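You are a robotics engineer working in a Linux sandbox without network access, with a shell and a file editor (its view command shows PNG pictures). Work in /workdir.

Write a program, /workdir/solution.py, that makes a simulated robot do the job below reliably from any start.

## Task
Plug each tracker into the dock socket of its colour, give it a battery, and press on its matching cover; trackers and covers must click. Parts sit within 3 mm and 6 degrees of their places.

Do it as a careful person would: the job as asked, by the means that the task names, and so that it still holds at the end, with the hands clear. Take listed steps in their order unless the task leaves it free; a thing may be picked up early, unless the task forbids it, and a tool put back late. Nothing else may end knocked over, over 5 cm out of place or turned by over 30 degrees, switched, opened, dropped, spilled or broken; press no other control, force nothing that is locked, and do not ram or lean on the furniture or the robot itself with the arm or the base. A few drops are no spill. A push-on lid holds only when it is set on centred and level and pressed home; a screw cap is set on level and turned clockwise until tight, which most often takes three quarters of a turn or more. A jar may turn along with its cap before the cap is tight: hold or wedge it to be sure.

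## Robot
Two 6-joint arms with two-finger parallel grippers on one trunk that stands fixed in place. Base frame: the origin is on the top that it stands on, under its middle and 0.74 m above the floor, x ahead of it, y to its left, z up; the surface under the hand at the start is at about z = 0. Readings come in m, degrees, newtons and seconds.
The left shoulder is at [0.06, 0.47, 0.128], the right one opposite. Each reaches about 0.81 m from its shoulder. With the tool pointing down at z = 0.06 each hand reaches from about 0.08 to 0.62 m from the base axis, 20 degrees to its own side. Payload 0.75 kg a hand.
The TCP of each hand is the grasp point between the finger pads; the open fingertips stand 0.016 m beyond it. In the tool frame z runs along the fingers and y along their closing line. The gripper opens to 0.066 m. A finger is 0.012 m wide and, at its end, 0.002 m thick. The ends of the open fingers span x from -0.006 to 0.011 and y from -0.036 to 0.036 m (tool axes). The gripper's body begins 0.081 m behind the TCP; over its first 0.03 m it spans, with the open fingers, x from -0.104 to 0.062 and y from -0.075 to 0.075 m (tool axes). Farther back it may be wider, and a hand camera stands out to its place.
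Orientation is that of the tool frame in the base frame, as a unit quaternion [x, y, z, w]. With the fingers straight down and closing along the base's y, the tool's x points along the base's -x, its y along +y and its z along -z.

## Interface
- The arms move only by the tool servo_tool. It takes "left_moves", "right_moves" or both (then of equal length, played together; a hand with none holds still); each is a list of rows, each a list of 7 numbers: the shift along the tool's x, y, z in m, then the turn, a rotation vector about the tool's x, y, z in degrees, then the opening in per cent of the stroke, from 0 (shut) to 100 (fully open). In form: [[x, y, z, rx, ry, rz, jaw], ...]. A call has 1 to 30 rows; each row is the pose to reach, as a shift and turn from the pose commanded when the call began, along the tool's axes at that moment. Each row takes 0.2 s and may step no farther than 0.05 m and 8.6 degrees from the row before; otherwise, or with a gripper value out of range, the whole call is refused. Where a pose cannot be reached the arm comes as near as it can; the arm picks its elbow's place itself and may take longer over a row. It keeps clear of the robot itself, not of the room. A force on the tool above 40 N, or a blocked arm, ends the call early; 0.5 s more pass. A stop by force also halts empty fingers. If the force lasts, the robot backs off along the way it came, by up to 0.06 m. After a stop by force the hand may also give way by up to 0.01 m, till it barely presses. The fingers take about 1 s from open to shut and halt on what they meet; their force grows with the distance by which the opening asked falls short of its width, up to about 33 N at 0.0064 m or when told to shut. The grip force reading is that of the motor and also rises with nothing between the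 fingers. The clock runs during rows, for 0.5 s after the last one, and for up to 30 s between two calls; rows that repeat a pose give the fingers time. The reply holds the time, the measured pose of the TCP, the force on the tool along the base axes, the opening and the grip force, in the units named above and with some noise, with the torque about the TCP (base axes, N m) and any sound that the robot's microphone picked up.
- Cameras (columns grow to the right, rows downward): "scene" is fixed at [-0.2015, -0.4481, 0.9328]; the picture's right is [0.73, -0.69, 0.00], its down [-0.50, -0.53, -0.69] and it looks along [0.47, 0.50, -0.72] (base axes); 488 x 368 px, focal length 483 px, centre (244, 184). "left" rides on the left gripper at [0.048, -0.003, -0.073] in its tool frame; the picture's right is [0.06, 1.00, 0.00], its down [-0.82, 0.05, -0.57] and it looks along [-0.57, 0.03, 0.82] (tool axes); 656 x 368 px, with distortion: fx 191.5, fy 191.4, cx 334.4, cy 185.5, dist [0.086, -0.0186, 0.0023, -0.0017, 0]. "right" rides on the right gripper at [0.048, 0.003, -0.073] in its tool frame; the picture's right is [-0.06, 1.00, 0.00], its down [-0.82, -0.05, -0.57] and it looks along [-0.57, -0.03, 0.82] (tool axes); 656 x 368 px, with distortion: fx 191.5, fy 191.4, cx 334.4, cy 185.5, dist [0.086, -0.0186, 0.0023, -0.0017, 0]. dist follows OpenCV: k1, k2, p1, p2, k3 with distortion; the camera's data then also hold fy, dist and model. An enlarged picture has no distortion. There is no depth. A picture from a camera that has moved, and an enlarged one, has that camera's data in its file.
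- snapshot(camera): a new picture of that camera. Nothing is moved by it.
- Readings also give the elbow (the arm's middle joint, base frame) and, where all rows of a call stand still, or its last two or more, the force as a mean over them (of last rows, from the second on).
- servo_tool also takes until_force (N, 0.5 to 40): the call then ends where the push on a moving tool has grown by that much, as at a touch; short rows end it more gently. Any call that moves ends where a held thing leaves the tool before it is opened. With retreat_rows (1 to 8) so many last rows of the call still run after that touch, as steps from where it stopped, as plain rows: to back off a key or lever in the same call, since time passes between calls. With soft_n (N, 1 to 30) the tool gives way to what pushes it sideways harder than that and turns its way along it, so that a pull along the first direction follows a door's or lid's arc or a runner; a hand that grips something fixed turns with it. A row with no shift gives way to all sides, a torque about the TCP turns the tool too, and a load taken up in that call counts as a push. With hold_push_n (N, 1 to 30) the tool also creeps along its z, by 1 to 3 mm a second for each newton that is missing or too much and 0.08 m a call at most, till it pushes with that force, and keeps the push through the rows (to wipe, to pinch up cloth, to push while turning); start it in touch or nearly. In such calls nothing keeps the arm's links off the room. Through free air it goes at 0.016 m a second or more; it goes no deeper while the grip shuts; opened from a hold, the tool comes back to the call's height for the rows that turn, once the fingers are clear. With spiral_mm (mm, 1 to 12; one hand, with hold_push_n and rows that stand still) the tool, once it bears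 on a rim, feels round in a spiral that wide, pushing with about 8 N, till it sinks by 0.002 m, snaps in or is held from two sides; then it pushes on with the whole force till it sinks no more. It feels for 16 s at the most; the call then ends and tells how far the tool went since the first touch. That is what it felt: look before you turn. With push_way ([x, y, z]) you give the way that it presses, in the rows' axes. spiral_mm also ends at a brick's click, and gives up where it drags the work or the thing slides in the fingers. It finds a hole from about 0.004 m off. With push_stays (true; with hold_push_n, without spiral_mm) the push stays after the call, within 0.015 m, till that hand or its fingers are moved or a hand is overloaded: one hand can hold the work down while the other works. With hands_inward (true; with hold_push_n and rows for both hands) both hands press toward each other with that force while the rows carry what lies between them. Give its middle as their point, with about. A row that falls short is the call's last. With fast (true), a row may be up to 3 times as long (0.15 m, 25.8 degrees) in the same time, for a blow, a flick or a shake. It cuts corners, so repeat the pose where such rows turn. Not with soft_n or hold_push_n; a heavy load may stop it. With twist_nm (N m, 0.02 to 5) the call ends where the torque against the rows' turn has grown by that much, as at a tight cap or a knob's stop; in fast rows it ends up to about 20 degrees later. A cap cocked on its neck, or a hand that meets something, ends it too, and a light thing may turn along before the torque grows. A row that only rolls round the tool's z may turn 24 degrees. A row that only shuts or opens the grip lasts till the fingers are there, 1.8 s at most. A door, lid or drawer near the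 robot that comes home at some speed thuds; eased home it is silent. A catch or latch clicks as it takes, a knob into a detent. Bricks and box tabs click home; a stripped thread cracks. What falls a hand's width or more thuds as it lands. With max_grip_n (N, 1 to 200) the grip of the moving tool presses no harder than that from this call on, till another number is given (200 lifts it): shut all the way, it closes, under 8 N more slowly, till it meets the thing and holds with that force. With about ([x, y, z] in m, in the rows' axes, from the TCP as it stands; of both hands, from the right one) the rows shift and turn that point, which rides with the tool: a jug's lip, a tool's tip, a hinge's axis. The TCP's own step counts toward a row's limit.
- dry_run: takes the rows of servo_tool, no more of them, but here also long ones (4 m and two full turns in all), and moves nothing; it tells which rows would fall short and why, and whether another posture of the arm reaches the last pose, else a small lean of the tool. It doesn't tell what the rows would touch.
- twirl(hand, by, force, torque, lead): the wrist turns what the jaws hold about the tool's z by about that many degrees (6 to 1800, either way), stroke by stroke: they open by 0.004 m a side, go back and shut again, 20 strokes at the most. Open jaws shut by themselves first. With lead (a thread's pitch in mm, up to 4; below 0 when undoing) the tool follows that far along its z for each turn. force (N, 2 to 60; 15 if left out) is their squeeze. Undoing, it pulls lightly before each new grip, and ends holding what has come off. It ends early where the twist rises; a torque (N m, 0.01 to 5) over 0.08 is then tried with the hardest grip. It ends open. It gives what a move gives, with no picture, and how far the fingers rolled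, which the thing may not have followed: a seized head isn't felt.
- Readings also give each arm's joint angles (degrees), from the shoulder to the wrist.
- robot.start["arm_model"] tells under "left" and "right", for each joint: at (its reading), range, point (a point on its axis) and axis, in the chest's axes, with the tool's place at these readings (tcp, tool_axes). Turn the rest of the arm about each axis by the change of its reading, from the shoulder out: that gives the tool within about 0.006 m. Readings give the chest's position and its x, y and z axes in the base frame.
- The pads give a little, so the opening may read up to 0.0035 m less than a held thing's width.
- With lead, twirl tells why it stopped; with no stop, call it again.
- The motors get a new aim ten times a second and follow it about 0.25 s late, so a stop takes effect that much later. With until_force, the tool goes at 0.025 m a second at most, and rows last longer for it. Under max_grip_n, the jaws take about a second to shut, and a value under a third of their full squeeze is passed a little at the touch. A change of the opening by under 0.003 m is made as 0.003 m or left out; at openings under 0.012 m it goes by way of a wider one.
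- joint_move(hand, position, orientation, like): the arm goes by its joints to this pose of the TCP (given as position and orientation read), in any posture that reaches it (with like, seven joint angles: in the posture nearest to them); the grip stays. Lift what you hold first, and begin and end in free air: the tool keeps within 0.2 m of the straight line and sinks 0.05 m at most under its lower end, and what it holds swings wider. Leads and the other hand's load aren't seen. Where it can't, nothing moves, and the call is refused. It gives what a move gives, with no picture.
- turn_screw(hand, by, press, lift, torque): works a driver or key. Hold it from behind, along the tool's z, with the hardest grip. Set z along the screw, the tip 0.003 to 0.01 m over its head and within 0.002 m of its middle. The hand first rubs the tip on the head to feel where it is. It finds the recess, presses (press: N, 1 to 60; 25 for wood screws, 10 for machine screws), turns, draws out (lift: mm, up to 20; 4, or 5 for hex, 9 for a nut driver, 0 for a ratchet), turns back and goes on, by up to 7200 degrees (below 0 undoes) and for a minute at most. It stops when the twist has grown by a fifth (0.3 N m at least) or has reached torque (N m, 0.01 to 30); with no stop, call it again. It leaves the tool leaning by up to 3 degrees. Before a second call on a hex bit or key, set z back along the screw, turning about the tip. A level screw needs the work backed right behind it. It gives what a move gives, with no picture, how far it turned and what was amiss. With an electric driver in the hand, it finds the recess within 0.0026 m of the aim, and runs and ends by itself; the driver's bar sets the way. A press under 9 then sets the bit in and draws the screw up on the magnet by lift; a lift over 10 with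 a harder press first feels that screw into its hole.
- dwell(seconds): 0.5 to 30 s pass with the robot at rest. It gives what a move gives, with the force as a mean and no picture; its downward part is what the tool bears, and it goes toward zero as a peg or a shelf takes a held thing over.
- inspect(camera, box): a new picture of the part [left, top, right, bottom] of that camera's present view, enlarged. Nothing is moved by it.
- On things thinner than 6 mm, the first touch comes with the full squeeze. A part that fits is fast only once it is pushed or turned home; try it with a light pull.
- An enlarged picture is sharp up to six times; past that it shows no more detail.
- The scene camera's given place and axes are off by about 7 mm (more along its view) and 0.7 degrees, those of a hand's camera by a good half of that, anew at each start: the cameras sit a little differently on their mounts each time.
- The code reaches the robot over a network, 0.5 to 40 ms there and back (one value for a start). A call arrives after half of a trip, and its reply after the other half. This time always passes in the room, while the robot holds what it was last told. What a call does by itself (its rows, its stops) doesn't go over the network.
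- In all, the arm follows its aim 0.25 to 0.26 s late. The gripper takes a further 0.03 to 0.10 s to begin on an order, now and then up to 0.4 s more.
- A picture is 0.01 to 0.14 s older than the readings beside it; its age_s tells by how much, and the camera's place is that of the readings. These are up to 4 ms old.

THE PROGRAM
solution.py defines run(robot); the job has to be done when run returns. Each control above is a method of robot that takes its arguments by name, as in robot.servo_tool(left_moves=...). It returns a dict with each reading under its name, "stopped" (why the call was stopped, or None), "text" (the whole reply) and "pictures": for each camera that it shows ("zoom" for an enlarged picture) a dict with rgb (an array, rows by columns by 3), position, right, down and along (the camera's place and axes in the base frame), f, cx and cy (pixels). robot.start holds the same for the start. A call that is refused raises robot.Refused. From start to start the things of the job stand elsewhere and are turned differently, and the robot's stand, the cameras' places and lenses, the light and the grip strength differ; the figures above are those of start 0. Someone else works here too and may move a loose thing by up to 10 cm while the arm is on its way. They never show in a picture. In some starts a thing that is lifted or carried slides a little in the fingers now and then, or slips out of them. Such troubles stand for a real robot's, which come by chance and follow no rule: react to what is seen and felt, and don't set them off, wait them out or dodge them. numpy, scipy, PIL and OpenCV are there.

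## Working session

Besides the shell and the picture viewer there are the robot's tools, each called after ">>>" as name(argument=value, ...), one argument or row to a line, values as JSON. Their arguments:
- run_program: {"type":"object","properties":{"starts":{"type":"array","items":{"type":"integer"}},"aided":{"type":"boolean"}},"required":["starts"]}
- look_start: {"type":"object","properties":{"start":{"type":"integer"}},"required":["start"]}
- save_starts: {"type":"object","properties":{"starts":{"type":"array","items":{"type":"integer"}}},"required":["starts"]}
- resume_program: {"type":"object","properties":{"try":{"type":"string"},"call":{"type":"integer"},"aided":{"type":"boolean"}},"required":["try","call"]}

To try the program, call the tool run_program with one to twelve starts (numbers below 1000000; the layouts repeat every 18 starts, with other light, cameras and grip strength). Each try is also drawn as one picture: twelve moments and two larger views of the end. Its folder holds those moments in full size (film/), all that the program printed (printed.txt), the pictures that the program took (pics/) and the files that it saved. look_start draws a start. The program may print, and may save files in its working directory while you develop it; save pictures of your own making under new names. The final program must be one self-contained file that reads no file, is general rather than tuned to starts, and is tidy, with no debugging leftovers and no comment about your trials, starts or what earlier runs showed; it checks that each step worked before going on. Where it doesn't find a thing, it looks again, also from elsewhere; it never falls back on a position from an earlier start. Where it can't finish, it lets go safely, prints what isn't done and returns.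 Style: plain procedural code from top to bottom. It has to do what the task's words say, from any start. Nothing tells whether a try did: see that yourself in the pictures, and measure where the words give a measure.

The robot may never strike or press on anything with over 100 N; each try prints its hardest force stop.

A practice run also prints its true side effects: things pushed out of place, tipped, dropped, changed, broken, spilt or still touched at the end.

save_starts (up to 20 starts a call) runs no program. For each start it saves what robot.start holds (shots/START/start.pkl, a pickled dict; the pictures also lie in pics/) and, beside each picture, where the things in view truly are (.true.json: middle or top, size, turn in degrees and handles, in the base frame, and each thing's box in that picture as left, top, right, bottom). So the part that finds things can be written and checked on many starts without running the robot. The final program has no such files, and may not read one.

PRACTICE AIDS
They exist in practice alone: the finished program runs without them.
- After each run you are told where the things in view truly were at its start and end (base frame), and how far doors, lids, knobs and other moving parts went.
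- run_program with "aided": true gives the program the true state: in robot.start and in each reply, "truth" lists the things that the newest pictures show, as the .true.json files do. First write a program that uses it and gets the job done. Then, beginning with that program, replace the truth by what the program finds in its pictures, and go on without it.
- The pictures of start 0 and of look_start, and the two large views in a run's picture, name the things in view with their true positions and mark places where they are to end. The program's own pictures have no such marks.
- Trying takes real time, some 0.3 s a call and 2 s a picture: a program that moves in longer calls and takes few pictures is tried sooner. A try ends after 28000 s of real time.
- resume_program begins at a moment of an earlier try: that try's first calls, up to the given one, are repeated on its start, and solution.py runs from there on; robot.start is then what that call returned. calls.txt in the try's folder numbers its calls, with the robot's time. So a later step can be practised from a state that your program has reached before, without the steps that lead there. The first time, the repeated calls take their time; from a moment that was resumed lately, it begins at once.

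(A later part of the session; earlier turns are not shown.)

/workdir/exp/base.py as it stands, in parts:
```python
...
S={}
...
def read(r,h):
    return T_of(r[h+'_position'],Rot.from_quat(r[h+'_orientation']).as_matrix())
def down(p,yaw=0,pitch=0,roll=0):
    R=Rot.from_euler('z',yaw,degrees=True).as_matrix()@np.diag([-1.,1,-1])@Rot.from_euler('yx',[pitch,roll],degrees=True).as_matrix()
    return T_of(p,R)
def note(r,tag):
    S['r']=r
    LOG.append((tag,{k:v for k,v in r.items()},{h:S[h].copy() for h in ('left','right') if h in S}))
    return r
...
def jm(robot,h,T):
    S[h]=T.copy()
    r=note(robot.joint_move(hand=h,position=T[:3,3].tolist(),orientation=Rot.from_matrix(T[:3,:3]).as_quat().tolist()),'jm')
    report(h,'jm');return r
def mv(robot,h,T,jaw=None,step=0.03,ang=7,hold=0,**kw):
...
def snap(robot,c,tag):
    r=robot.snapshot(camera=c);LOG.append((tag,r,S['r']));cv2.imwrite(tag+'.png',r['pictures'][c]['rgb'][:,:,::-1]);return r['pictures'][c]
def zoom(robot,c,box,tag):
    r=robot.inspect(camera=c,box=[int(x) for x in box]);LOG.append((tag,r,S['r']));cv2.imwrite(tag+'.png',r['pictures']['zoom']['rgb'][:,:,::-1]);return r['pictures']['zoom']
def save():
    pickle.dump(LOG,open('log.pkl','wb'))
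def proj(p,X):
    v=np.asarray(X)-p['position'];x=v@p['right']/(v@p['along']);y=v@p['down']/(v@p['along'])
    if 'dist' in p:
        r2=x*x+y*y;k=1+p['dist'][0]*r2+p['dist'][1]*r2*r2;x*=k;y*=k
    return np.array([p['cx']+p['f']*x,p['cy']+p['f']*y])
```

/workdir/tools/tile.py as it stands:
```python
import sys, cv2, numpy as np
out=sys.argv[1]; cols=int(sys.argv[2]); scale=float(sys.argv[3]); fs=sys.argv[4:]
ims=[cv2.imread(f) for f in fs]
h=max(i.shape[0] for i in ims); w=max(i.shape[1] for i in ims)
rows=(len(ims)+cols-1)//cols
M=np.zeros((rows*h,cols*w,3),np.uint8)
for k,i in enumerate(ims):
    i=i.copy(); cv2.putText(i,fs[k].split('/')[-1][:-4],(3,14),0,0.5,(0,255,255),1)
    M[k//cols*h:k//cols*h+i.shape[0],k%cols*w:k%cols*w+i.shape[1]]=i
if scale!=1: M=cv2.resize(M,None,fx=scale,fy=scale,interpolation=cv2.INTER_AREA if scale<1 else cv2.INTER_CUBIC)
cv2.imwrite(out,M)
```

View /workdir/view/a.png

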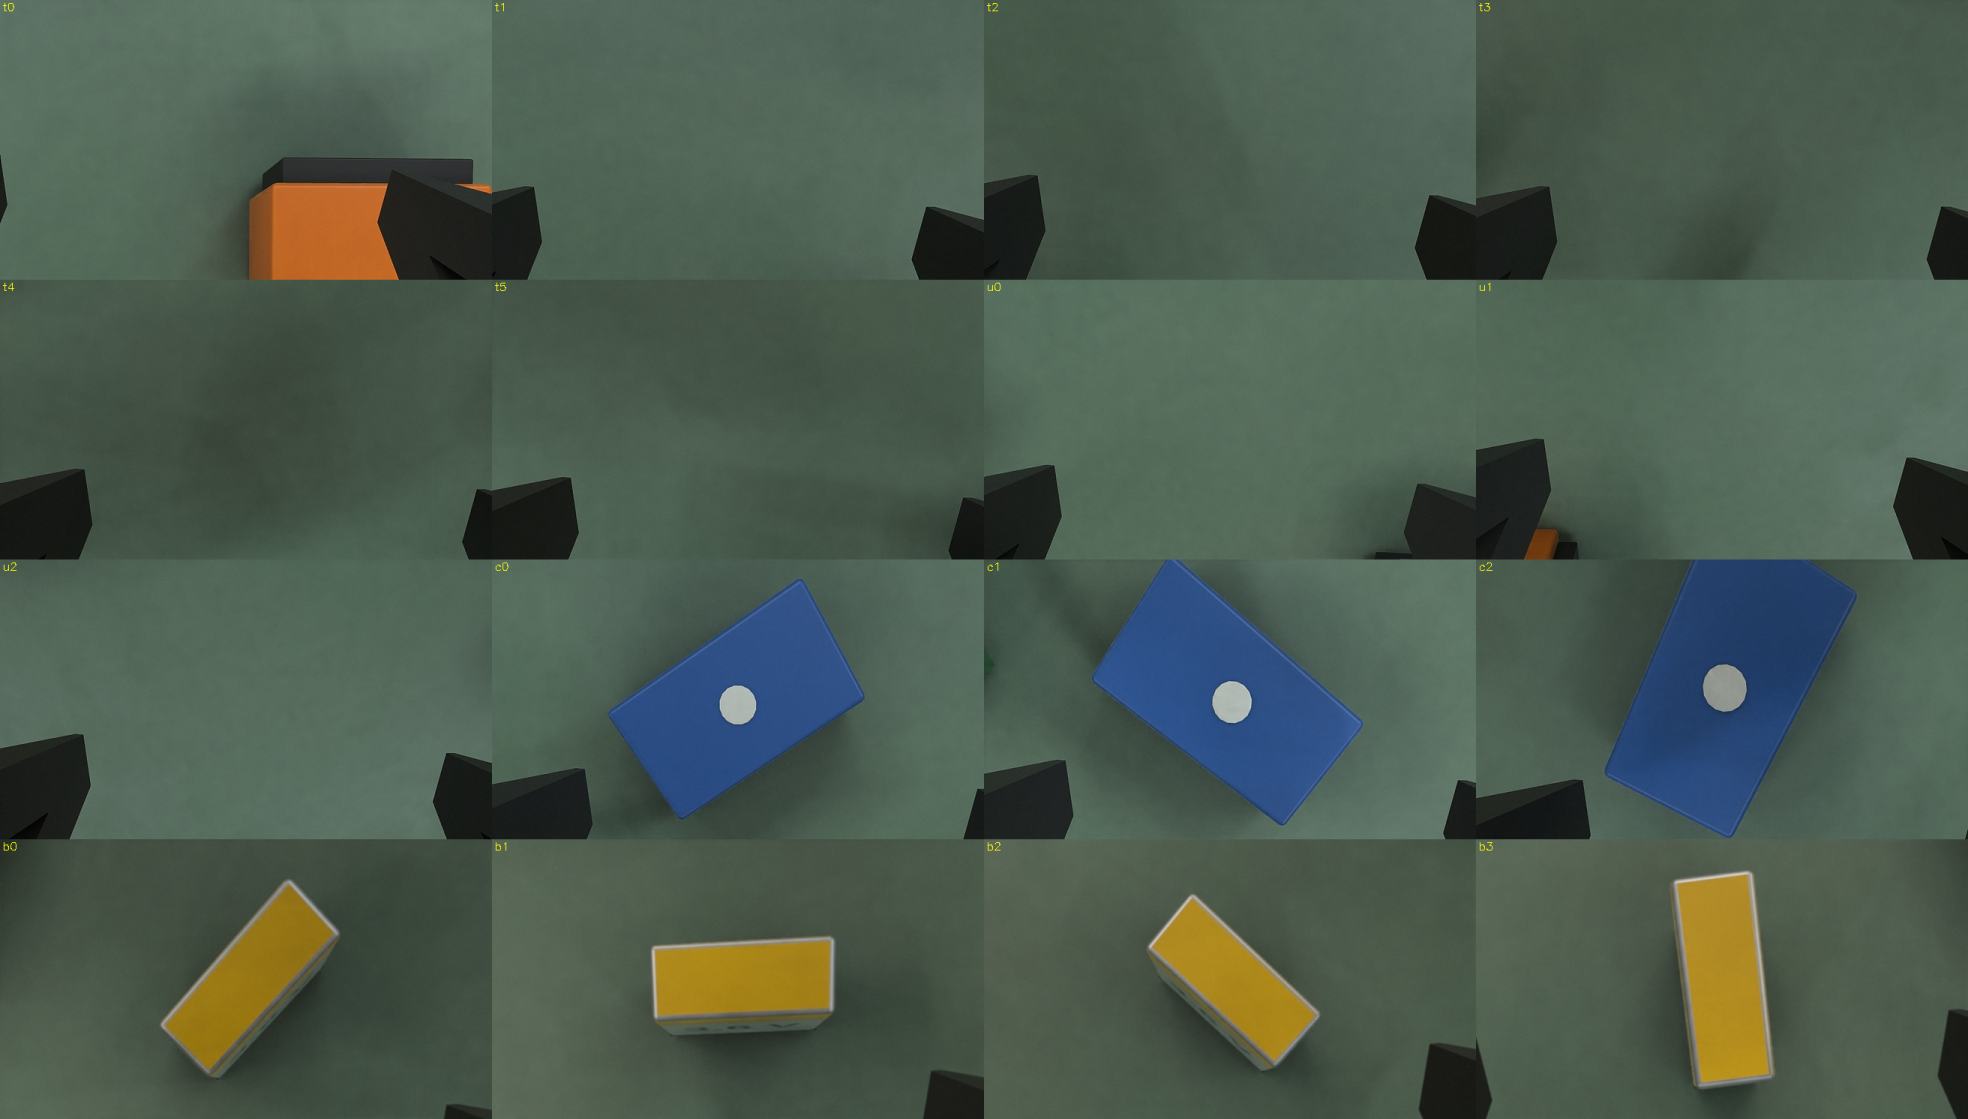

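```bash
cd /workdir; cat exp/base.py > solution.py; cat >> solution.py <<'E'
def where(name,c):
    ts=[t for t in S['r']['truth'] if t['name']==name]
    return min(ts,key=lambda t:np.linalg.norm(np.array(t['centre'])-c))['centre'] if ts else c
def orbit(robot,h,name,thing,c,yaws,pitch,half,back=0.07):
    for k,yaw in enumerate(yaws):
        if k==0:
            U=down(c,yaw,pitch);U[2,3]=0.15;jm(robot,h,U)
        c=where(thing,c)
        T=down(c,yaw,pitch)
        T[:3,3]+=T[:3,:3]@np.array([-0.012,0,-back])
        mv(robot,h,T,hold=1)
        p=snap(robot,h,f'{name}s{k}')
        u=proj(p,c)
        im=p['rgb'].astype(float)+8;sat=im.max(2)/im.min(2)
        m=(sat>1.9)&(im.max(2)>60);ys,xs=np.nonzero(m);ok=np.hypot(xs-u[0],ys-u[1])<55
        if ok.sum()>20:u=np.array([xs[ok].mean(),ys[ok].mean()])
        zoom(robot,h,[u[0]-half*1.76,max(0,u[1]-half),u[0]+half*1.76,max(0,u[1]-half)+2*half],f'{name}{k}')
    U=S[h].copy();U[2,3]=0.17;mv(robot,h,U)
def run(robot):
    note(robot.start,'start')
    orbit(robot,'left','t','orange tracker',[0.425,0.485,0.014],[-118,-90,-28,30,62],-25,50,0.075)
    orbit(robot,'left','u','orange tracker',[0.46,0.399,0.014],[-118,-28],25,50,0.06)
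    orbit(robot,'left','c','blue tracker cover',[0.332,0.531,0.013],[-60,-10],-20,48,0.08)
    orbit(robot,'right','b','backup battery',[0.483,-0.245,0.016],[-60,-15],-25,36,0.07)
    jm(robot,'right',down([0.35,-0.4,0.25]))
    jm(robot,'left',down([0.34,0.10,0.15]))
    mv(robot,'left',down([0.33,0.037,0.11]))
    zoom(robot,'left',[274,30,394,100],'s0')
    zoom(robot,'left',[0,0,656,368],'s1')
    save()
E
```

```text
(no output)
```

>>> run_program(
  starts=[0],
  aided=true,
)

```text
start 0: the program ran to its end; ended at 42 s after 46 calls; force stops 0; side effects: none; picture: runs/007_start0/film.png
truly, at the start (base frame, m): backup battery middle [0.123, -0.024, 0.016], turned 138.0 degrees; backup battery middle [0.249, 0.08, 0.016], turned -56.0 degrees; backup battery middle [0.483, -0.245, 0.016], turned -105.0 degrees; blue tracker middle [0.205, 0.171, 0.014], turned -24.0 degrees; blue tracker cover middle [0.332, 0.531, 0.013], turned 31.0 degrees; orange tracker middle [0.425, 0.485, 0.014], turned 156.0 degrees; orange tracker cover middle [0.556, 0.308, 0.013], turned 81.0 degrees; green tracker middle [0.186, 0.358, 0.014], turned -170.0 degrees; green tracker cover middle [0.283, 0.465, 0.013], turned 12.0 degrees; battery holder middle [0.335, -0.25, 0.01], turned -90.0 degrees; tracker holder middle [0.335, 0.285, 0.011], turned -90.0 degrees
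truly, at the end (base frame, m): backup battery middle [0.123, -0.024, 0.016], turned 138.0 degrees; backup battery middle [0.249, 0.08, 0.016], turned -56.0 degrees; backup battery middle [0.483, -0.245, 0.016], turned -105.0 degrees; blue tracker middle [0.205, 0.171, 0.014], turned -24.0 degrees; blue tracker cover middle [0.332, 0.531, 0.013], turned 31.0 degrees; orange tracker middle [0.425, 0.485, 0.014], turned 156.0 degrees; orange tracker cover middle [0.556, 0.308, 0.013], turned 81.0 degrees; green tracker middle [0.186, 0.358, 0.014], turned -170.0 degrees; green tracker cover middle [0.283, 0.465, 0.013], turned 12.0 degrees; leaflet middle [0.599, 0.029, 0.133], turned -86.0 degrees; tracker holder middle [0.335, 0.285, 0.011], turned -90.0 degrees; battery holder middle [0.335, -0.25, 0.01], turned -90.0 degrees
9 None
mv t 3.8 cmd [0.4348 0.5034 0.087 ] err mm [ 0.2 -0.2 -0.4] deg [0.07 0.26 0.11] F [2.7, 0.1, 6.2] w 0.0659 None
mv t 5.7 cmd [0.425  0.5058 0.087 ] err mm [ -2.2  -0.9 -12.2] deg [-0.5   2.04 -0.54] F [15.9, 4.5, -1.8] w 0.0659 None
mv t 8.3 cmd [0.4066 0.4948 0.087 ] err mm [-1.7  0.3 -9.1] deg [-0.72  1.61 -0.24] F [12.6, 5.3, -2.3] w 0.0659 None
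mv t 11.0 cmd [0.407  0.4746 0.087 ] err mm [-4.4  1.1 -4.3] deg [0.08 0.52 0.08] F [-11.7, 1.6, -2.0] w 0.0659 None
mv t 12.8 cmd [0.4152 0.4666 0.087 ] err mm [-4.5  1.8 -3.7] deg [-0.11  0.56 -0.06] F [-12.4, 3.8, -0.4] w 0.0659 None
mv t 14.1 cmd [0.4152 0.4666 0.17  ] err mm [ -1.5   0.9 -13.5] deg [ 0.44  2.12 -0.01] F [0.8, 1.0, -8.3] w 0.0659 None
jm t 17.0 cmd [0.46  0.399 0.15 ] err mm [-3.   2.5 -4.4] deg [0.09 0.78 0.27] F [-13.8, 6.2, -4.7] w 0.0659 None
mv t 18.6 cmd [0.408  0.453  0.0633] err mm [ -1.4  -1.  -10.1] deg [ 0.47  1.85 -0.  ] F [13.8, -6.5, -1.6] w 0.0659 None
mv t 22.0 cmd [0.457  0.468  0.0633] err mm [-3.  -0.8 -4.2] deg [-0.25  0.7  -0.61] F [-17.8, 0.8, -0.3] w 0.0659 None
mv t 23.5 cmd [0.457 0.468 0.17 ] err mm [ -0.7  -1.1 -22.5] deg [-0.06  2.8   0.06] F [-1.1, 0.6, -8.2] w 0.0659 None
jm t 25.2 cmd [0.332 0.531 0.15 ] err mm [ 0.2 -0.3 -6.3] deg [-0.33  1.7  -0.28] F [12.5, 6.0, 2.0] w 0.0659 None
mv t 26.4 cmd [0.324  0.5449 0.0923] err mm [ 0.  -1.   0.5] deg [ 0.31  0.24 -0.32] F [2.0, 0.2, 6.0] w 0.0659 None
mv t 28.8 cmd [0.3162 0.5338 0.0923] err mm [-1.8  0.3 -5.7] deg [-0.46  1.44  0.11] F [10.0, 6.6, -1.6] w 0.0659 None
mv t 30.1 cmd [0.3162 0.5338 0.17  ] err mm [ -1.6  -0.6 -11. ] deg [-0.44  1.68  0.11] F [0.8, 2.8, -9.7] w 0.0659 None
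jm t 32.1 cmd [ 0.483 -0.245  0.15 ] err mm [-3.4 -2.6 -7. ] deg [-0.33  1.1   0.22] F [-15.7, -12.3, -2.9] w 0.0659 None
mv t 33.4 cmd [ 0.4736 -0.2288  0.0845] err mm [-1.3 -1.4 -0.8] deg [-0.13  0.4  -0.05] F [3.7, 3.0, 6.6] w 0.0659 None
mv t 35.7 cmd [ 0.4649 -0.2402  0.0845] err mm [ -2.3  -0.6 -17.7] deg [-1.38  1.79 -0.07] F [13.3, 11.5, -1.8] w 0.0659 None
mv t 36.9 cmd [ 0.4649 -0.2402  0.17  ] err mm [ -1.6  -0.  -22.3] deg [-1.74  1.95  0.08] F [-1.2, 0.4, -9.7] w 0.0659 None
jm t 38.3 cmd [ 0.35 -0.4   0.25] err mm [ 5.3  1.9 -8.4] deg [-0.57  1.15 -0.11] F [13.0, 3.1, 4.6] w 0.0659 None
jm t 40.4 cmd [0.34 0.1  0.15] err mm [-0.7  3.1 -5.4] deg [0.34 0.69 0.11] F [-11.4, 16.0, -5.8] w 0.0659 None
mv t 41.6 cmd [0.33  0.037 0.11 ] err mm [-2.   4.9 -7.1] deg [0.92 0.92 0.11] F [-10.1, 18.1, -2.8] w 0.0659 None
```

```bash
cd /workdir; python3 tools/tile.py view/a.png 3 1 runs/007_start0/{t[0-4],u[0-1],c[0-1],b[0-1],s0}.png
```

```text
(no output)
```

View /workdir/view/a.png

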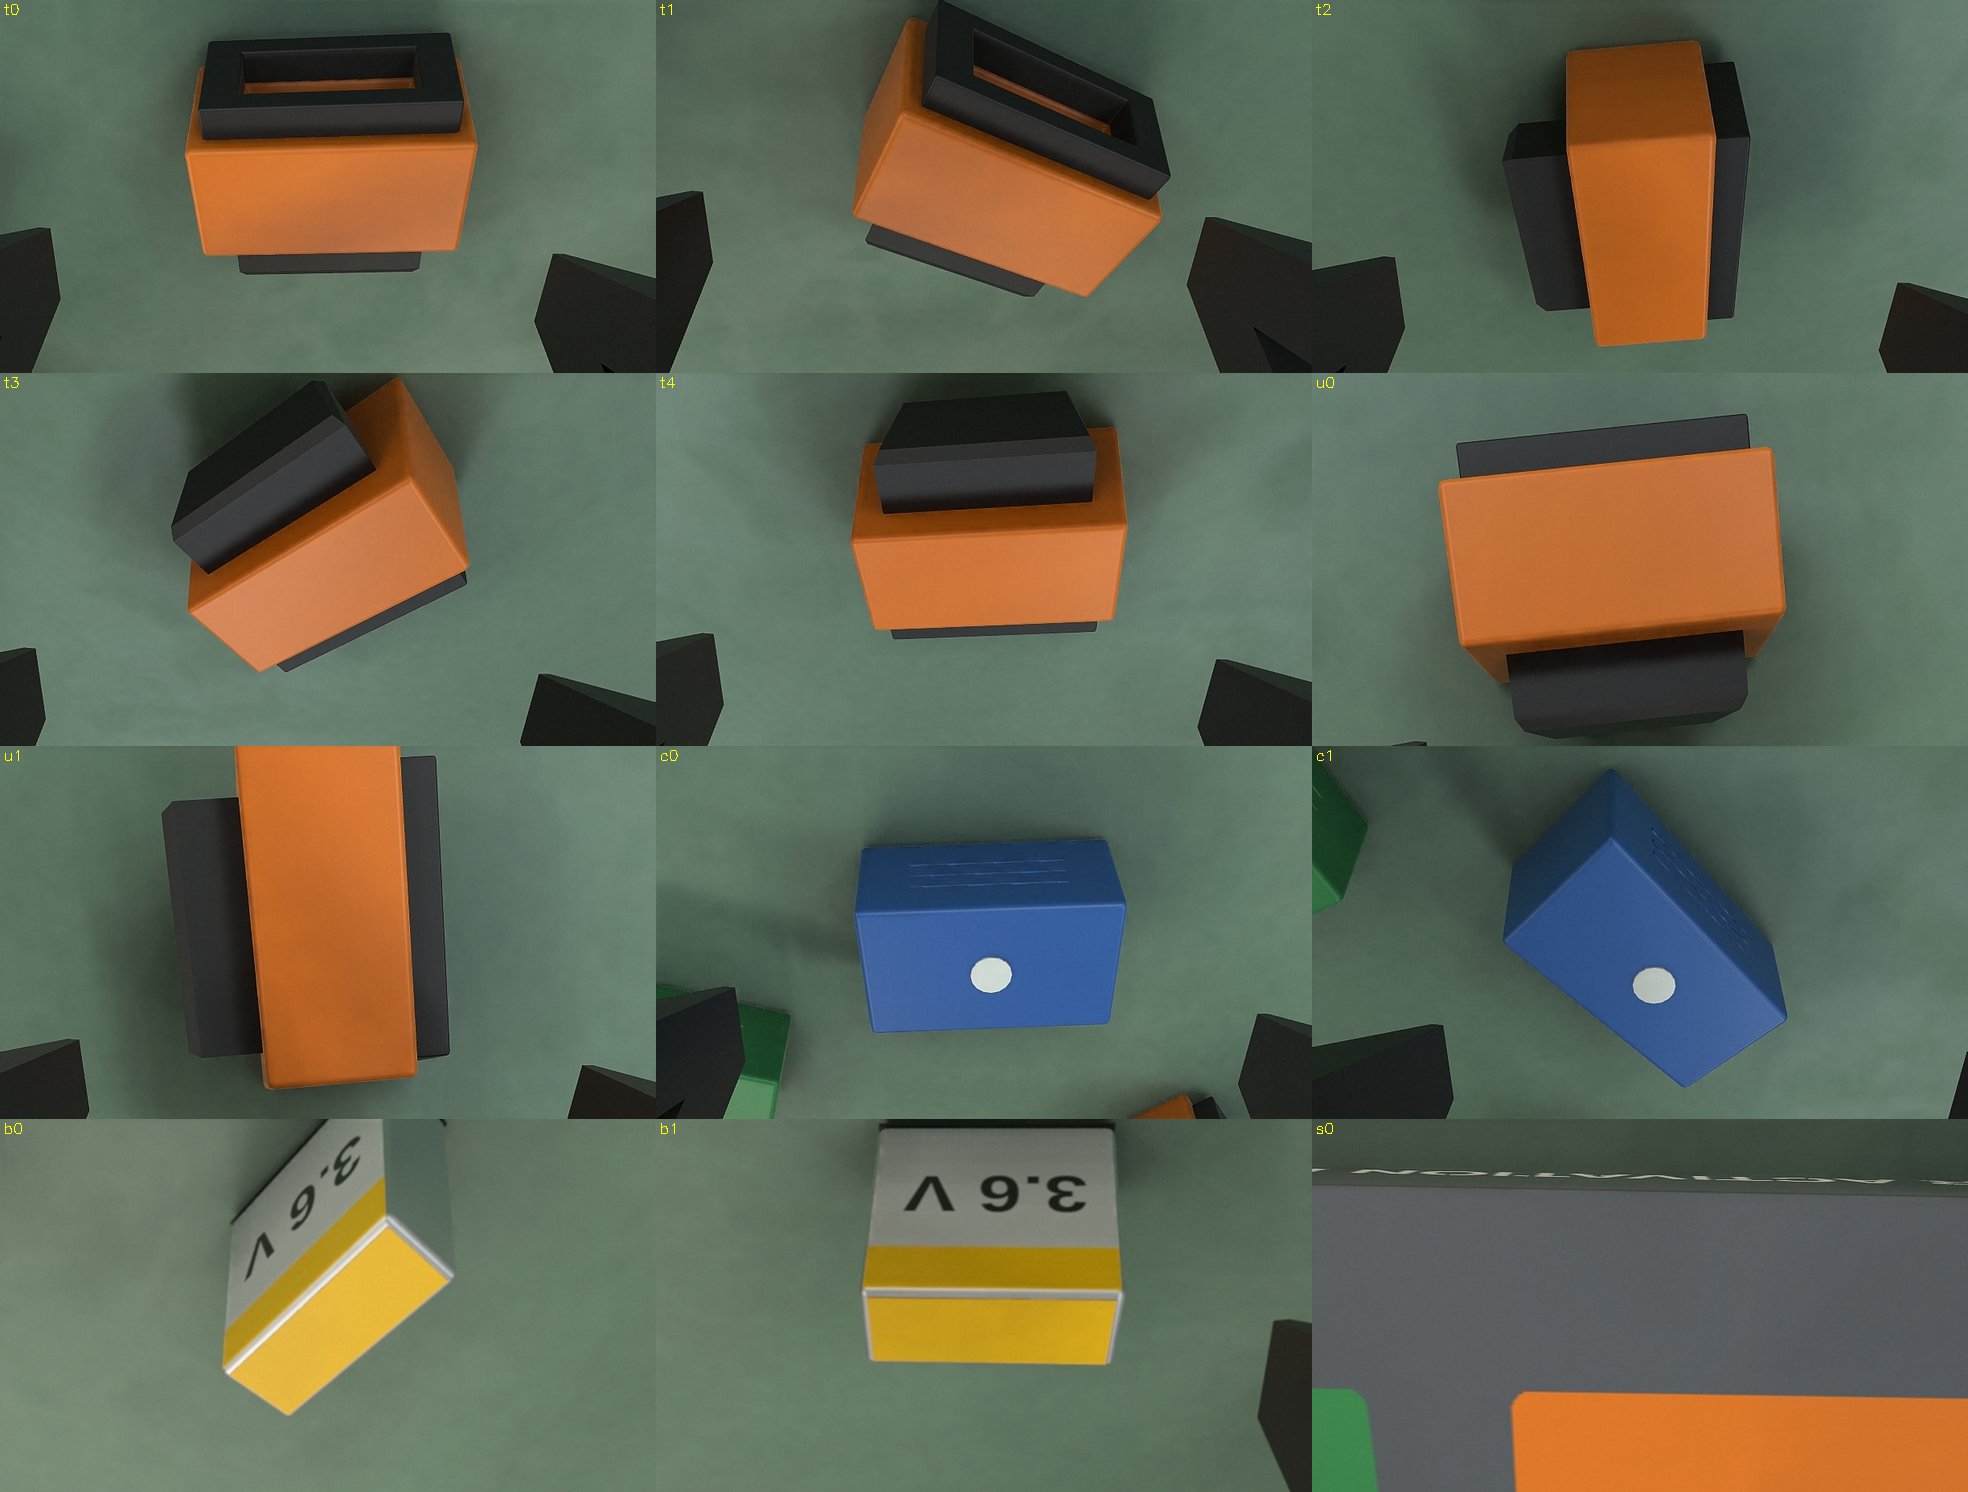

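```bash
cd /workdir
mkdir -p src; cat > src/a_geom.py <<'E'
"""Plugs the trackers into the dock, gives each a battery and presses on its cover."""
import cv2
import numpy as np
from scipy.spatial.transform import Rotation

MM = 0.001
UP = np.array([0.0, 0.0, 1.0])


# ---------------------------------------------------------------- poses

def pose(position=(0, 0, 0), rotation=None):
    T = np.eye(4)
    T[:3, 3] = position
    if rotation is not None:
        T[:3, :3] = rotation
    return T


def turn(vector):
    """Rotation matrix of a rotation vector in degrees."""
    return cv2.Rodrigues(np.radians(np.asarray(vector, float)))[0]


def turn_of(R):
    """Rotation vector in degrees of a rotation matrix or a pose."""
    return np.degrees(Rotation.from_matrix(R[:3, :3]).as_rotvec())


def spin(x=0.0, y=0.0, z=0.0):
    return pose(rotation=turn([x, y, z]))


def inverse(T):
    return pose(-T[:3, :3].T @ T[:3, 3], T[:3, :3].T)


def apply(T, points):
    return np.asarray(points) @ T[:3, :3].T + T[:3, 3]


def shifted(T, shift):
    return pose(T[:3, 3] + shift, T[:3, :3])


def length(v):
    return float(np.linalg.norm(v))


def apart(A, B):
    """Distance and angle between two poses."""
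    return length(A[:3, 3] - B[:3, 3]), length(turn_of(A[:3, :3].T @ B[:3, :3]))


def between(A, B, share):
    return pose(A[:3, 3] + share * (B[:3, 3] - A[:3, 3]),
                turn(share * turn_of(B[:3, :3] @ A[:3, :3].T)) @ A[:3, :3])


def swing(a, b):
    """The smallest rotation that takes direction a to direction b."""
    axis = np.cross(a, b)
    return turn(axis / max(length(axis), 1e-9) * np.degrees(np.arctan2(length(axis), np.dot(a, b))))


# ---------------------------------------------------------------- solids

def solid(bottom, top, paint):
    """Convex solid between two outlines (mm) whose corners match."""
    corners = np.vstack([bottom, top]) * MM
    n = len(bottom)
    faces = [list(range(n)), list(range(n, 2 * n))]
    faces += [[i, (i + 1) % n, n + (i + 1) % n, n + i] for i in range(n)]
    planes = []
    for face in faces:
        p = corners[face] - corners[face].mean(0)
        normal = np.cross(p, np.roll(p, -1, 0)).sum(0)
        normal /= length(normal) * np.sign(normal @ (corners[face].mean(0) - corners.mean(0)))
        planes.append([*normal, normal @ corners[face].mean(0)])
    edges = [(i + k, (i + 1) % n + k) for i in range(n) for k in (0, n)] + [(i, i + n) for i in range(n)]
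    return {"corners": corners, "planes": np.array(planes), "edges": corners[np.array(edges)], "paint": paint}


def block(half_x, half_y, z0, z1, paint, x=0.0, y=0.0):
    outline = [(x - half_x, y - half_y), (x + half_x, y - half_y), (x + half_x, y + half_y), (x - half_x, y + half_y)]
    return solid([(*p, z0) for p in outline], [(*p, z1) for p in outline], paint)


def trapezoid(narrow, wide, half_y, z):
    return [(-narrow, -half_y, z), (narrow, -half_y, z), (wide, half_y, z), (-wide, half_y, z)]


def first_hit(bodies, origin, rays):
    """For each ray: the number of the solid that it meets first (or -1), its face and the distance."""
    which = np.full(len(rays), -1)
    face = np.zeros(len(rays), int)
    depth = np.full(len(rays), np.inf)
    number = 0
    for T, solids in bodies:
        start = T[:3, :3].T @ (origin - T[:3, 3])
        local = rays @ T[:3, :3]
        for s in solids:
            slope = local @ s["planes"][:, :3].T
            slope[np.abs(slope) < 1e-12] = 1e-12
            t = (s["planes"][:, 3] - s["planes"][:, :3] @ start) / slope
            entry = np.where(slope < 0, t, -np.inf)
            near = entry.max(1)
            hit = (near > 0) & (near < np.where(slope > 0, t, np.inf).min(1)) & (near < depth)
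            which[hit], face[hit], depth[hit] = number, entry.argmax(1)[hit], near[hit]
            number += 1
    return which, face, depth
E
cat > tools/dev.py <<'E'
import glob,pickle,numpy as np,cv2,sys
np.set_printoptions(precision=3,suppress=True,linewidth=200)
def load(ns,upto='zz'):
    for f in sorted(glob.glob('/workdir/src/*.py')):
        if f.split('/')[-1]<upto: exec(compile(open(f).read(),f,'exec'),ns)
def pics(run):
    L=pickle.load(open(f'/workdir/runs/{run}/log.pkl','rb'));o={}
    for tag,r,c in L:
        if isinstance(r.get('pictures'),dict) and r['pictures'] and tag not in('mv','jm','start','dw'):
            o[tag]=(list(r['pictures'].values())[0],c)
    return o
E
cat > /tmp/cstat.py <<'E'
import pickle,json,numpy as np,cv2
np.set_printoptions(precision=2,suppress=True,linewidth=200)
# colour statistics: log chroma of parts and table in each start / camera
for s in range(18):
    d=pickle.load(open(f'shots/{s}/start.pkl','rb'))
    out=[]
    for cam in ('scene','left','right'):
        im=d['pictures'][cam]['rgb'].astype(float)+6
        u=np.log(im[...,1]/im[...,0]);v=np.log(im[...,1]/im[...,2]);br=im.max(2)
        def med(m): return '(%5.2f %5.2f %3d)'%(np.median(u[m]),np.median(v[m]),np.median(br[m])) if m.sum()>10 else '(   --          )'
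        out.append(cam[0]+' T'+med((u>.1)&(u<.45)&(v>.05)&(v<.45)&(br>50))+('' if cam=='right' else ' G'+med((u>.6)&(v>.4)&(br>50))+' B'+med((u>.3)&(v<-.3)&(br>50))+' O'+med((u<-.45)&(v>.7)&(br>70)))+(' Y'+med((u>-.35)&(u<.1)&(v>.9)&(br>90)) if cam!='left' else ''))
    print(s,' | '.join(out))
E
python3 /tmp/cstat.py
```

```text
0 s T( 0.20  0.14 121) G( 0.71  0.48 129) B( 0.39 -0.43 159) O(-0.58  0.80 207) Y(-0.18  1.08 213) | l T( 0.21  0.16 118) G( 0.76  0.51 126) B( 0.43 -0.45 151) O(-0.57  0.82 204) | r T( 0.17  0.18 121) Y(   --          )
1 s T( 0.23  0.08 132) G( 0.81  0.48  83) B( 0.41 -0.46 167) O(-0.63  0.89 128) Y(-0.16  0.98 220) | l T( 0.22  0.08 149) G( 0.73  0.44 153) B( 0.49 -0.50 190) O(-0.55  0.86 231) | r T( 0.15  0.14 128) Y(-0.20  1.01 234)
2 s T( 0.17  0.14 129) G( 0.67  0.48 140) B( 0.38 -0.44 170) O(-0.61  0.85 230) Y(-0.21  1.09 226) | l T( 0.15  0.17 122) G( 0.67  0.51 126) B( 0.39 -0.44 155) O(-0.60  0.92 220) | r T( 0.16  0.19 126) Y(-0.21  1.21 212)
3 s T( 0.15  0.18 127) G( 0.68  0.53 139) B( 0.39 -0.44 162) O(-0.65  0.96 224) Y(-0.23  1.24 231) | l T( 0.15  0.14 120) G( 0.69  0.53 132) B( 0.43 -0.49 157) O(-0.65  0.99 215) | r T( 0.19  0.11 127) Y(-0.20  1.23 249)
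4 s T( 0.14  0.16 139) G( 0.64  0.50 143) B( 0.37 -0.43 170) O(-0.59  0.81 238) Y(-0.22  1.11 242) | l T( 0.14  0.15 127) G( 0.62  0.52 139) B( 0.42 -0.47 154) O(-0.61  0.92 222) | r T( 0.11  0.18 140) Y(-0.20  1.25 259)
5 s T( 0.19  0.14 108) G( 0.67  0.47 102) B( 0.42 -0.48 134) O(-0.61  0.85 193) Y(   --          ) | l T( 0.21  0.12 114) G( 0.79  0.49 123) B( 0.46 -0.46 156) O(-0.59  1.00 196) | r T( 0.15  0.18 115) Y(-0.23  1.41 234)
6 s T( 0.17  0.13 129) G( 0.69  0.47 133) B( 0.43 -0.50 158) O(-0.61  0.93 223) Y(   --          ) | l T( 0.17  0.09 141) G( 0.69  0.43 144) B( 0.48 -0.54 187) O(-0.59  0.87 235) | r T( 0.25  0.08 117) Y(-0.12  1.11 191)
7 s T( 0.15  0.17 125) G( 0.64  0.50 132) B( 0.36 -0.42 150) O(-0.63  0.79 161) Y(-0.27  1.46 144) | l T( 0.19  0.12 126) G( 0.68  0.48 104) B( 0.45 -0.45 167) O(-0.58  0.84 216) | r T( 0.13  0.18 115) Y(-0.23  1.14 211)
8 s T( 0.21  0.12 114) G( 0.74  0.45 124) B( 0.38 -0.46 140) O(-0.59  0.83 190) Y(-0.18  1.09 209) | l T( 0.12  0.16 123) G( 0.63  0.52 129) B( 0.38 -0.48 162) O(-0.67  0.94 226) | r T( 0.16  0.17 109) Y(-0.21  1.21 212)
9 s T( 0.18  0.11 144) G( 0.69  0.42 149) B( 0.34 -0.41 142) O(-0.59  0.80 208) Y(   --          ) | l T( 0.20  0.08 139) G( 0.69  0.43 161) B( 0.36 -0.48 184) O(   --          ) | r T( 0.19  0.10 111) Y(-0.18  1.05 219)
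10 s T( 0.16  0.15 110) G( 0.66  0.50  67) B( 0.38 -0.45 153) O(-0.62  0.83 212) Y(-0.22  1.02 196) | l T( 0.18  0.12 140) G( 0.72  0.48 153) B( 0.47 -0.48 187) O(-0.57  0.96 239) | r T( 0.14  0.15 129) Y(-0.21  1.16 241)
11 s T( 0.14  0.19 143) G( 0.69  0.55  84) B( 0.40 -0.42 155) O(-0.61  0.92 237) Y(   --          ) | l T( 0.17  0.14 148) G( 0.65  0.49 157) B( 0.45 -0.47 175) O(-0.58  0.91 241) | r T( 0.18  0.13 149) Y(-0.17  0.95 250)
12 s T( 0.15  0.17 129) G( 0.68  0.52 107) B( 0.44 -0.45 149) O(-0.63  0.91 216) Y(-0.22  1.08 182) | l T( 0.18  0.13 126) G( 0.65  0.48 136) B( 0.45 -0.48 160) O(-0.60  0.88 214) | r T( 0.17  0.16 127) Y(-0.20  1.15 228)
13 s T( 0.21  0.17 105) G( 0.67  0.49 106) B( 0.47 -0.44 120) O(-0.59  0.86 175) Y(   --          ) | l T( 0.19  0.14 109) G( 0.68  0.50 114) B( 0.48 -0.48 134) O(-0.61  0.96 186) | r T( 0.17  0.19 122) Y(-0.20  1.42 191)
14 s T( 0.18  0.20 109) G( 0.70  0.56 130) B( 0.43 -0.42 130) O(-0.62  0.97 204) Y(-0.21  1.06 204) | l T( 0.17  0.20 102) G( 0.69  0.58 115) B( 0.43 -0.43 113) O(-0.60  0.77 205) | r T( 0.17  0.21 116) Y(-0.23  1.31 241)
15 s T( 0.17  0.15 143) G( 0.70  0.53 123) B( 0.36 -0.42 174) O(-0.60  0.85 196) Y(-0.08  0.99 248) | l T( 0.15  0.18 133) G( 0.66  0.55 130) B( 0.44 -0.44 155) O(-0.59  0.90 218) | r T( 0.16  0.16 148) Y(-0.17  1.07 257)
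16 s T( 0.12  0.20 147) G( 0.64  0.55  92) B( 0.35 -0.39 163) O(-0.57  0.77 235) Y(-0.28  1.57 156) | l T( 0.12  0.18 145) G( 0.66  0.55 150) B( 0.41 -0.43 171) O(-0.59  0.90 244) | r T( 0.12  0.20 134) Y(-0.18  0.94 185)
17 s T( 0.17  0.21 115) G( 0.73  0.58 121) B( 0.49 -0.45 135) O(-0.63  1.05 194) Y(-0.20  0.96 184) | l T( 0.18  0.17 122) G( 0.69  0.54 148) B( 0.44 -0.45 156) O(-0.62  0.98 222) | r T( 0.19  0.17 120) Y(-0.19  1.22 230)
```

```bash
cd /workdir; cat > src/c_vision.py <<'E'


# ---------------------------------------------------------------- pictures

def soft(x):
    return 1.0 / (1.0 + np.exp(-np.clip(x, -30, 30)))


def likeness(rgb, paint):
    """How well colours (last axis) agree with a paint, from 0 to 1."""
    rgb = rgb + 6.0
    u, v = np.log(rgb[..., 1] / rgb[..., 0]), np.log(rgb[..., 1] / rgb[..., 2])
    bright = rgb.max(-1)
    if paint == "green":
        return soft((u + v - 0.85) / 0.05) * soft((u - 0.35) / 0.04) * soft((v - 0.2) / 0.04) * soft((bright - 36) / 3)
    if paint == "blue":
        return soft((u - v - 0.52) / 0.05) * soft((-v - 0.17) / 0.03) * soft((bright - 40) / 3)
    if paint == "orange":
        return soft((-u - 0.27 - 0.085 * v) / 0.025) * soft((v - 0.36) / 0.05) * soft((bright - 50) / 4)
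    if paint == "yellow":
        return soft((u + 0.27 + 0.085 * v) / 0.025) * soft((0.08 - u) / 0.04) * soft((v - 0.62) / 0.06) * soft((bright - 60) / 4)
    plain = soft((0.62 - np.abs(u) - np.abs(v)) / 0.06)
    if paint == "dark":
        return soft((88 - bright) / 7) * np.maximum(plain, soft((40 - bright) / 4))
    if paint == "grey":
        return plain * soft((0.06 - v) / 0.025) * soft((bright - 50) / 5)
    return plain * soft((bright - 55) / 6)


def view_of(picture):
    axes = np.column_stack([picture["right"], picture["down"], picture["along"]])
    return {"T": pose(picture["position"], Rotation.from_matrix(axes).as_matrix()), "f": picture["f"],
            "middle": np.array([picture["cx"], picture["cy"]]) - 0.5,
            "rgb": cv2.GaussianBlur(picture["rgb"].astype(np.float32), (0, 0), 0.7), "fingers": []}


def project(view, points):
    p = (np.asarray(points) - view["T"][:3, 3]) @ view["T"][:3, :3]
    return view["middle"] + view["f"] * p[..., :2] / np.maximum(p[..., 2:], 0.005)


def rays_of(view, pixels):
    flat = (np.asarray(pixels) - view["middle"]) / view["f"]
    return np.concatenate([flat, np.ones_like(flat[..., :1])], -1) @ view["T"][:3, :3].T


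def on_level(view, pixels, z):
    """Where the rays through these pixels meet the level z."""
    rays = rays_of(view, pixels)
    return view["T"][:3, 3] + rays * (z - view["T"][2, 3]) / np.minimum(rays[..., 2:], -0.02)


def inside(view, pixels, margin=0):
    rows, columns = view["rgb"].shape[:2]
    return ((pixels >= margin) & (pixels <= np.array([columns, rows]) - 1 - margin)).all(-1)


def colours_at(view, pixels):
    pixels = pixels.astype(np.float32)
    return cv2.remap(view["rgb"], pixels[..., 0], pixels[..., 1], cv2.INTER_LINEAR, borderMode=cv2.BORDER_REPLICATE)


def pixel_size(view, T):
    return max(float((T[:3, 3] - view["T"][:3, 3]) @ view["T"][:3, 2]), 0.04) / view["f"]


def visible_edges(view, T, solids, others):
    """Points on the model's visible edges, with their normal in the picture and the paints on both sides."""
    edges = np.vstack([s["edges"] for s in solids])
    sizes = np.linalg.norm(edges[:, 1] - edges[:, 0], axis=1)
    step = max(2.0 * pixel_size(view, T), sizes.sum() / 1500)
    counts = (sizes / step).astype(int)
    edge = np.repeat(np.arange(len(edges)), counts)
    share = (np.arange(counts.sum()) - np.repeat(np.cumsum(counts) - counts, counts) + 1.0) / (counts[edge] + 1.0)
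    way = (edges[:, 1] - edges[:, 0])[edge]
    local = edges[edge, 0] + way * share[:, None]
    depth = apply(inverse(view["T"]) @ T, local)[:, 2]
    pixels = project(view, apply(T, local))
    along = project(view, apply(T, local + way / sizes[edge, None] * step)) - pixels
    stride = np.linalg.norm(along, axis=1)
    keep = inside(view, pixels, 3) & (depth > 0.02) & (stride > 0.25 * step * view["f"] / np.maximum(depth, 0.02))
    local, pixels, depth, edge, share = local[keep], pixels[keep], depth[keep], edge[keep], share[keep]
    normal = along[keep][:, ::-1] * [1, -1] / stride[keep, None]
    bodies = [(T, solids)] + list(others) + view["fingers"]
    paints = np.array([s["paint"] for _, group in bodies for s in group] + ["other"])
    sides = []
    for offset in (-0.1, 0.1, -2.0, 2.0):
        sides.append(first_hit(bodies, view["T"][:3, 3], rays_of(view, pixels + offset * normal)))
    (a, face_a, depth_a), (b, face_b, depth_b) = sides[:2]
    slack = 0.0004 + 1.2 * depth / view["f"]
    own_a = (a >= 0) & (a < len(solids)) & (np.abs(depth_a - depth) < slack)
    own_b = (b >= 0) & (b < len(solids)) & (np.abs(depth_b - depth) < slack)
    keep = (own_a | own_b) & (np.minimum(depth_a, depth_b) > depth - slack) & ((a != b) | (face_a != face_b))
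    paint_a, paint_b = paints[sides[2][0]], paints[sides[3][0]]
    keep &= (paint_a != "hidden") & (paint_b != "hidden")
    keep &= (paint_a == paints[a]) & (paint_b == paints[b]) | (paint_a == paint_b)
    keep &= (paint_a != paint_b) | np.isin(paint_a, COLOURS) & (a == b) & (paint_a == paints[a])
    keep &= np.isin(paint_a, COLOURS + ("yellow",)) | np.isin(paint_b, COLOURS + ("yellow",)) \
        | own_a & (paint_a != "plain") | own_b & (paint_b != "plain")
    return {"local": local[keep], "pixels": pixels[keep], "normal": normal[keep], "edge": edge[keep],
            "share": share[keep], "a": paint_a[keep], "b": paint_b[keep]}


def side_likeness(own, facing, paint, facing_paint):
    """How well the colours on one side of an edge fit the paint that the model has there."""
    if paint not in ("other", "plain"):
        return likeness(own, paint)
    if facing_paint == "dark":
        return soft((own.max(-1) - facing.max(-1) - 14) / 4)
    if facing_paint == "grey":
        return soft((np.log((own[..., 1] + 6) / (own[..., 2] + 6) * (facing[..., 2] + 6) / (facing[..., 1] + 6)) - 0.07) / 0.02)
    if facing_paint == "light":
        return soft((np.abs(own - facing).max(-1) - 18) / 4)
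    return 1.0 - likeness(own, facing_paint)


def find_edges(view, points, reach):
    """Seeks each edge point along its normal; gives the offsets in pixels and how sure each one is."""
    reach = int(np.ceil(reach))
    steps = np.arange(-reach - 3, reach + 4)
    line = points["pixels"][:, None] + steps[None, :, None] * points["normal"][:, None]
    profile = colours_at(view, line)
    slope = np.linalg.norm(profile[:, 2:] - profile[:, :-2], axis=-1) / 2
    before, middle, after = slope[:, 1:-3], slope[:, 2:-2], slope[:, 3:-1]
    rgb_a, rgb_b = profile[:, 1:-5], profile[:, 5:-1]
    score = (middle >= before) * (middle > after) * inside(view, line[:, 3:-3], 2) * middle / (middle + 4.0)
    for a, b in set(zip(points["a"], points["b"])):
        rows = (points["a"] == a) & (points["b"] == b)
        score[rows] *= side_likeness(rgb_a[rows], rgb_b[rows], a, b) * side_likeness(rgb_b[rows], rgb_a[rows], b, a)
        if a == b:
            score[rows] *= soft((np.abs(profile[rows, :-6] - profile[rows, 6:]).max(-1) - 12) / 3)
    best = (score * np.exp(-0.5 * (steps[3:-3] / (1.2 * reach)) ** 2)).argmax(1)
    pick = np.arange(len(best)), best
    bend = np.minimum(before[pick] - 2 * middle[pick] + after[pick], -1e-6)
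    return steps[3:-3][best] + np.clip(0.5 * (before[pick] - after[pick]) / bend, -0.5, 0.5), score[pick]


def fit(view, guess, solids, others=(), reach=0.006, slack=(0.02, 10.0), start=None):
    """Moves a model until its edges lie on those of the picture.

    slack tells how far the pose may be from the guess (m and degrees, one number or three each).
    Gives the pose, the share of the edges that agree and their number.
    """
    T = (guess if start is None else start).copy()
    stiffness = np.concatenate([1 / np.broadcast_to(slack[0], 3), 1 / np.radians(np.broadcast_to(slack[1], 3))])
    size = pixel_size(view, T)
    width = float(np.clip(reach / size, 3, 45))
    final = max(2.0, 0.0005 / size)
    widths = [max(width * 0.62 ** k, final) for k in range(2 + int(np.log(max(width / final, 1)) / 0.47))]
    agree, count = 0.0, 0
    for width in widths[:1] + widths + [final]:
        points = visible_edges(view, T, solids, others)
        count = len(points["local"])
        if count < 12:
            return T, 0.0, 0
        offset, sure = find_edges(view, points, width)
        target = points["pixels"] + offset[:, None] * points["normal"]
        trust = np.where(sure > 0.2, sure, 0) * np.where(points["a"] == points["b"], 0.3, 1.0)
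        for _ in range(4):
            world = apply(T, points["local"])
            miss = ((target - project(view, world)) * points["normal"]).sum(1)
            p = apply(inverse(view["T"]), world)
            n = points["normal"]
            g = np.column_stack([n, -(n * p[:, :2]).sum(1) / p[:, 2]]) * view["f"] / p[:, 2:] @ view["T"][:3, :3].T
            J = np.hstack([g, np.cross(world - T[:3, 3], g)])
            noise = max(0.3 * width, 0.5)
            weight = trust / (1 + (miss / noise) ** 2) ** 2 / noise ** 2 * min(1.0, 100 / count)
            back = np.concatenate([guess[:3, 3] - T[:3, 3], np.radians(turn_of(guess[:3, :3] @ T[:3, :3].T))])
            step = np.linalg.solve((J.T * weight) @ J + np.diag(stiffness ** 2), J.T @ (weight * miss) + stiffness ** 2 * back)
            T = pose(T[:3, 3] + step[:3], turn(np.degrees(step[3:])) @ T[:3, :3])
        outline = points["a"] != points["b"]
        agree = float(((trust > 0) & (np.abs(miss) < 0.7 * final))[outline].mean()) if outline.any() else 0.0
    return T, agree, count
E
cat > tools/draw.py <<'E'
def draw(view,fits,path=None,scale=1):
    im=np.clip(view['rgb'],0,255).astype(np.uint8)[:,:,::-1].copy()
    if scale!=1: im=cv2.resize(im,None,fx=scale,fy=scale,interpolation=cv2.INTER_CUBIC)
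    for T,solids,others in fits:
        p=visible_edges(view,T,solids,others)
        if len(p['local'])==0: continue
        off,sure=find_edges(view,p,max(2,0.0005/pixel_size(view,T)))
        for u,o,s in zip(p['pixels'],off,sure):
            q=np.round((u+0.5)*scale-0.5).astype(int)
            cv2.circle(im,(int(q[0]),int(q[1])),1,(255,255,255) if s>0.2 and abs(o)<1.4 else (255,0,255),-1)
    if path: cv2.imwrite(path,im)
    return im
def sheet(ims,path,cols=3,scale=1):
    h=max(i.shape[0] for i in ims); w=max(i.shape[1] for i in ims)
    M=np.zeros(((len(ims)+cols-1)//cols*h,cols*w,3),np.uint8)
    for k,i in enumerate(ims): M[k//cols*h:k//cols*h+i.shape[0],k%cols*w:k%cols*w+i.shape[1]]=i
    if scale!=1: M=cv2.resize(M,None,fx=scale,fy=scale,interpolation=cv2.INTER_AREA)
    cv2.imwrite(path,M)
E
cat > /tmp/k1.py <<'E'
import sys;sys.path.insert(0,'/workdir/tools')
from dev import *
COLOURS=('blue','orange','green')
load(globals());exec(open('/workdir/tools/draw.py').read())
P=pics('003_start0') if 0 else None
import json
p=json.load(open('/workdir/runs/003_start0/pics/007_zoom.json'));p['rgb']=cv2.imread('/workdir/runs/003_start0/z_dock.png')[:,:,::-1]
v=view_of(p)
for n,px in dict(topA=(39,85),topB=(141,16),topC=(421,236),topD=(316,320),b1=(75,82),b2=(138,39),b3=(200,90),b4=(137,135),o1=(157,152),o2=(220,105),o3=(290,160),o4=(225,208),g3=(384,236),g4=(322,288),z1=(185,146),z2=(214,126),z3=(262,165),z4=(235,186)).items():
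    print(n,on_level(v,px,0.035)*1000)
print(on_level(v,(315,349),0)*1000,on_level(v,(41,113),0)*1000, 'bat',on_level(v,(100,198),0.032)*1000,'cable',on_level(v,(415,201),0.002)*1000,'tab',on_level(v,(381,316),0.004)*1000)
E
python3 /tmp/k1.py
```

```text
topA [268.221 165.518  35.   ]
topB [364.797 164.734  35.   ]
topC [ 364.004 -100.755   35.   ]
topD [268.244 -97.448  35.   ]
b1 [288.312 150.364  35.   ]
b2 [347.918 149.801  35.   ]
b3 [346.707  85.252  35.   ]
b4 [287.529  85.975  35.   ]
o1 [287.343  66.016  35.   ]
o2 [347.249  66.096  35.   ]
o3 [347.54  -0.08  35.  ]
o4 [287.759   1.732  35.   ]
g3 [346.635 -84.383  35.   ]
g4 [288.249 -84.01   35.   ]
z1 [304.633  56.783  35.   ]
z2 [331.114  55.695  35.   ]
z3 [330.847   9.849  35.   ]
z4 [305.27    9.892  35.   ]
[270.31  -98.002   0.   ] [270.433 168.509   0.   ] bat [235.147  65.551  32.   ] cable [403.998 -66.277   2.   ] tab [ 317.029 -111.916    4.   ]
```

```bash
cd /workdir; cat > /tmp/k2.py <<'E'
import sys;sys.path.insert(0,'/workdir/tools')
from dev import *
COLOURS=('blue','orange','green')
load(globals());exec(open('/workdir/tools/draw.py').read())
P=pics('005_start0')
ims=[]
for k in ('f100','f60'):
    p=P[k][0];K=np.array([[p['f'],0,p['cx']-.5],[0,p['fy'],p['cy']-.5],[0,0,1]])
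    im=cv2.undistort(p['rgb'],K,p['dist'])[110:,300:]
    im=(255*(im/255.)**0.45).astype(np.uint8)[:,:,::-1]
    im=cv2.resize(im,None,fx=2.5,fy=2.5,interpolation=cv2.INTER_CUBIC);ims.append(im)
for k in ('fz100','fz60'):
    im=(255*(P[k][0]['rgb']/255.)**0.45).astype(np.uint8)[:,:,::-1];ims.append(im)
    print(k,{a:b for a,b in P[k][0].items() if a in('f','cx','cy')},P[k][1]['left_width'])
M=np.zeros((645+373,1780,3),np.uint8);M[:645,:890]=ims[0];M[:645,890:]=ims[1];M[645:,:656]=ims[2];M[645:,890:890+656]=ims[3]
cv2.imwrite('view/a.png',M)
E
python3 /tmp/k2.py
```

```text
fz100 {'f': 582.0, 'cx': 328.1, 'cy': 256.5} 0.0659
fz60 {'f': 582.0, 'cx': 328.1, 'cy': 256.5} 0.04
```

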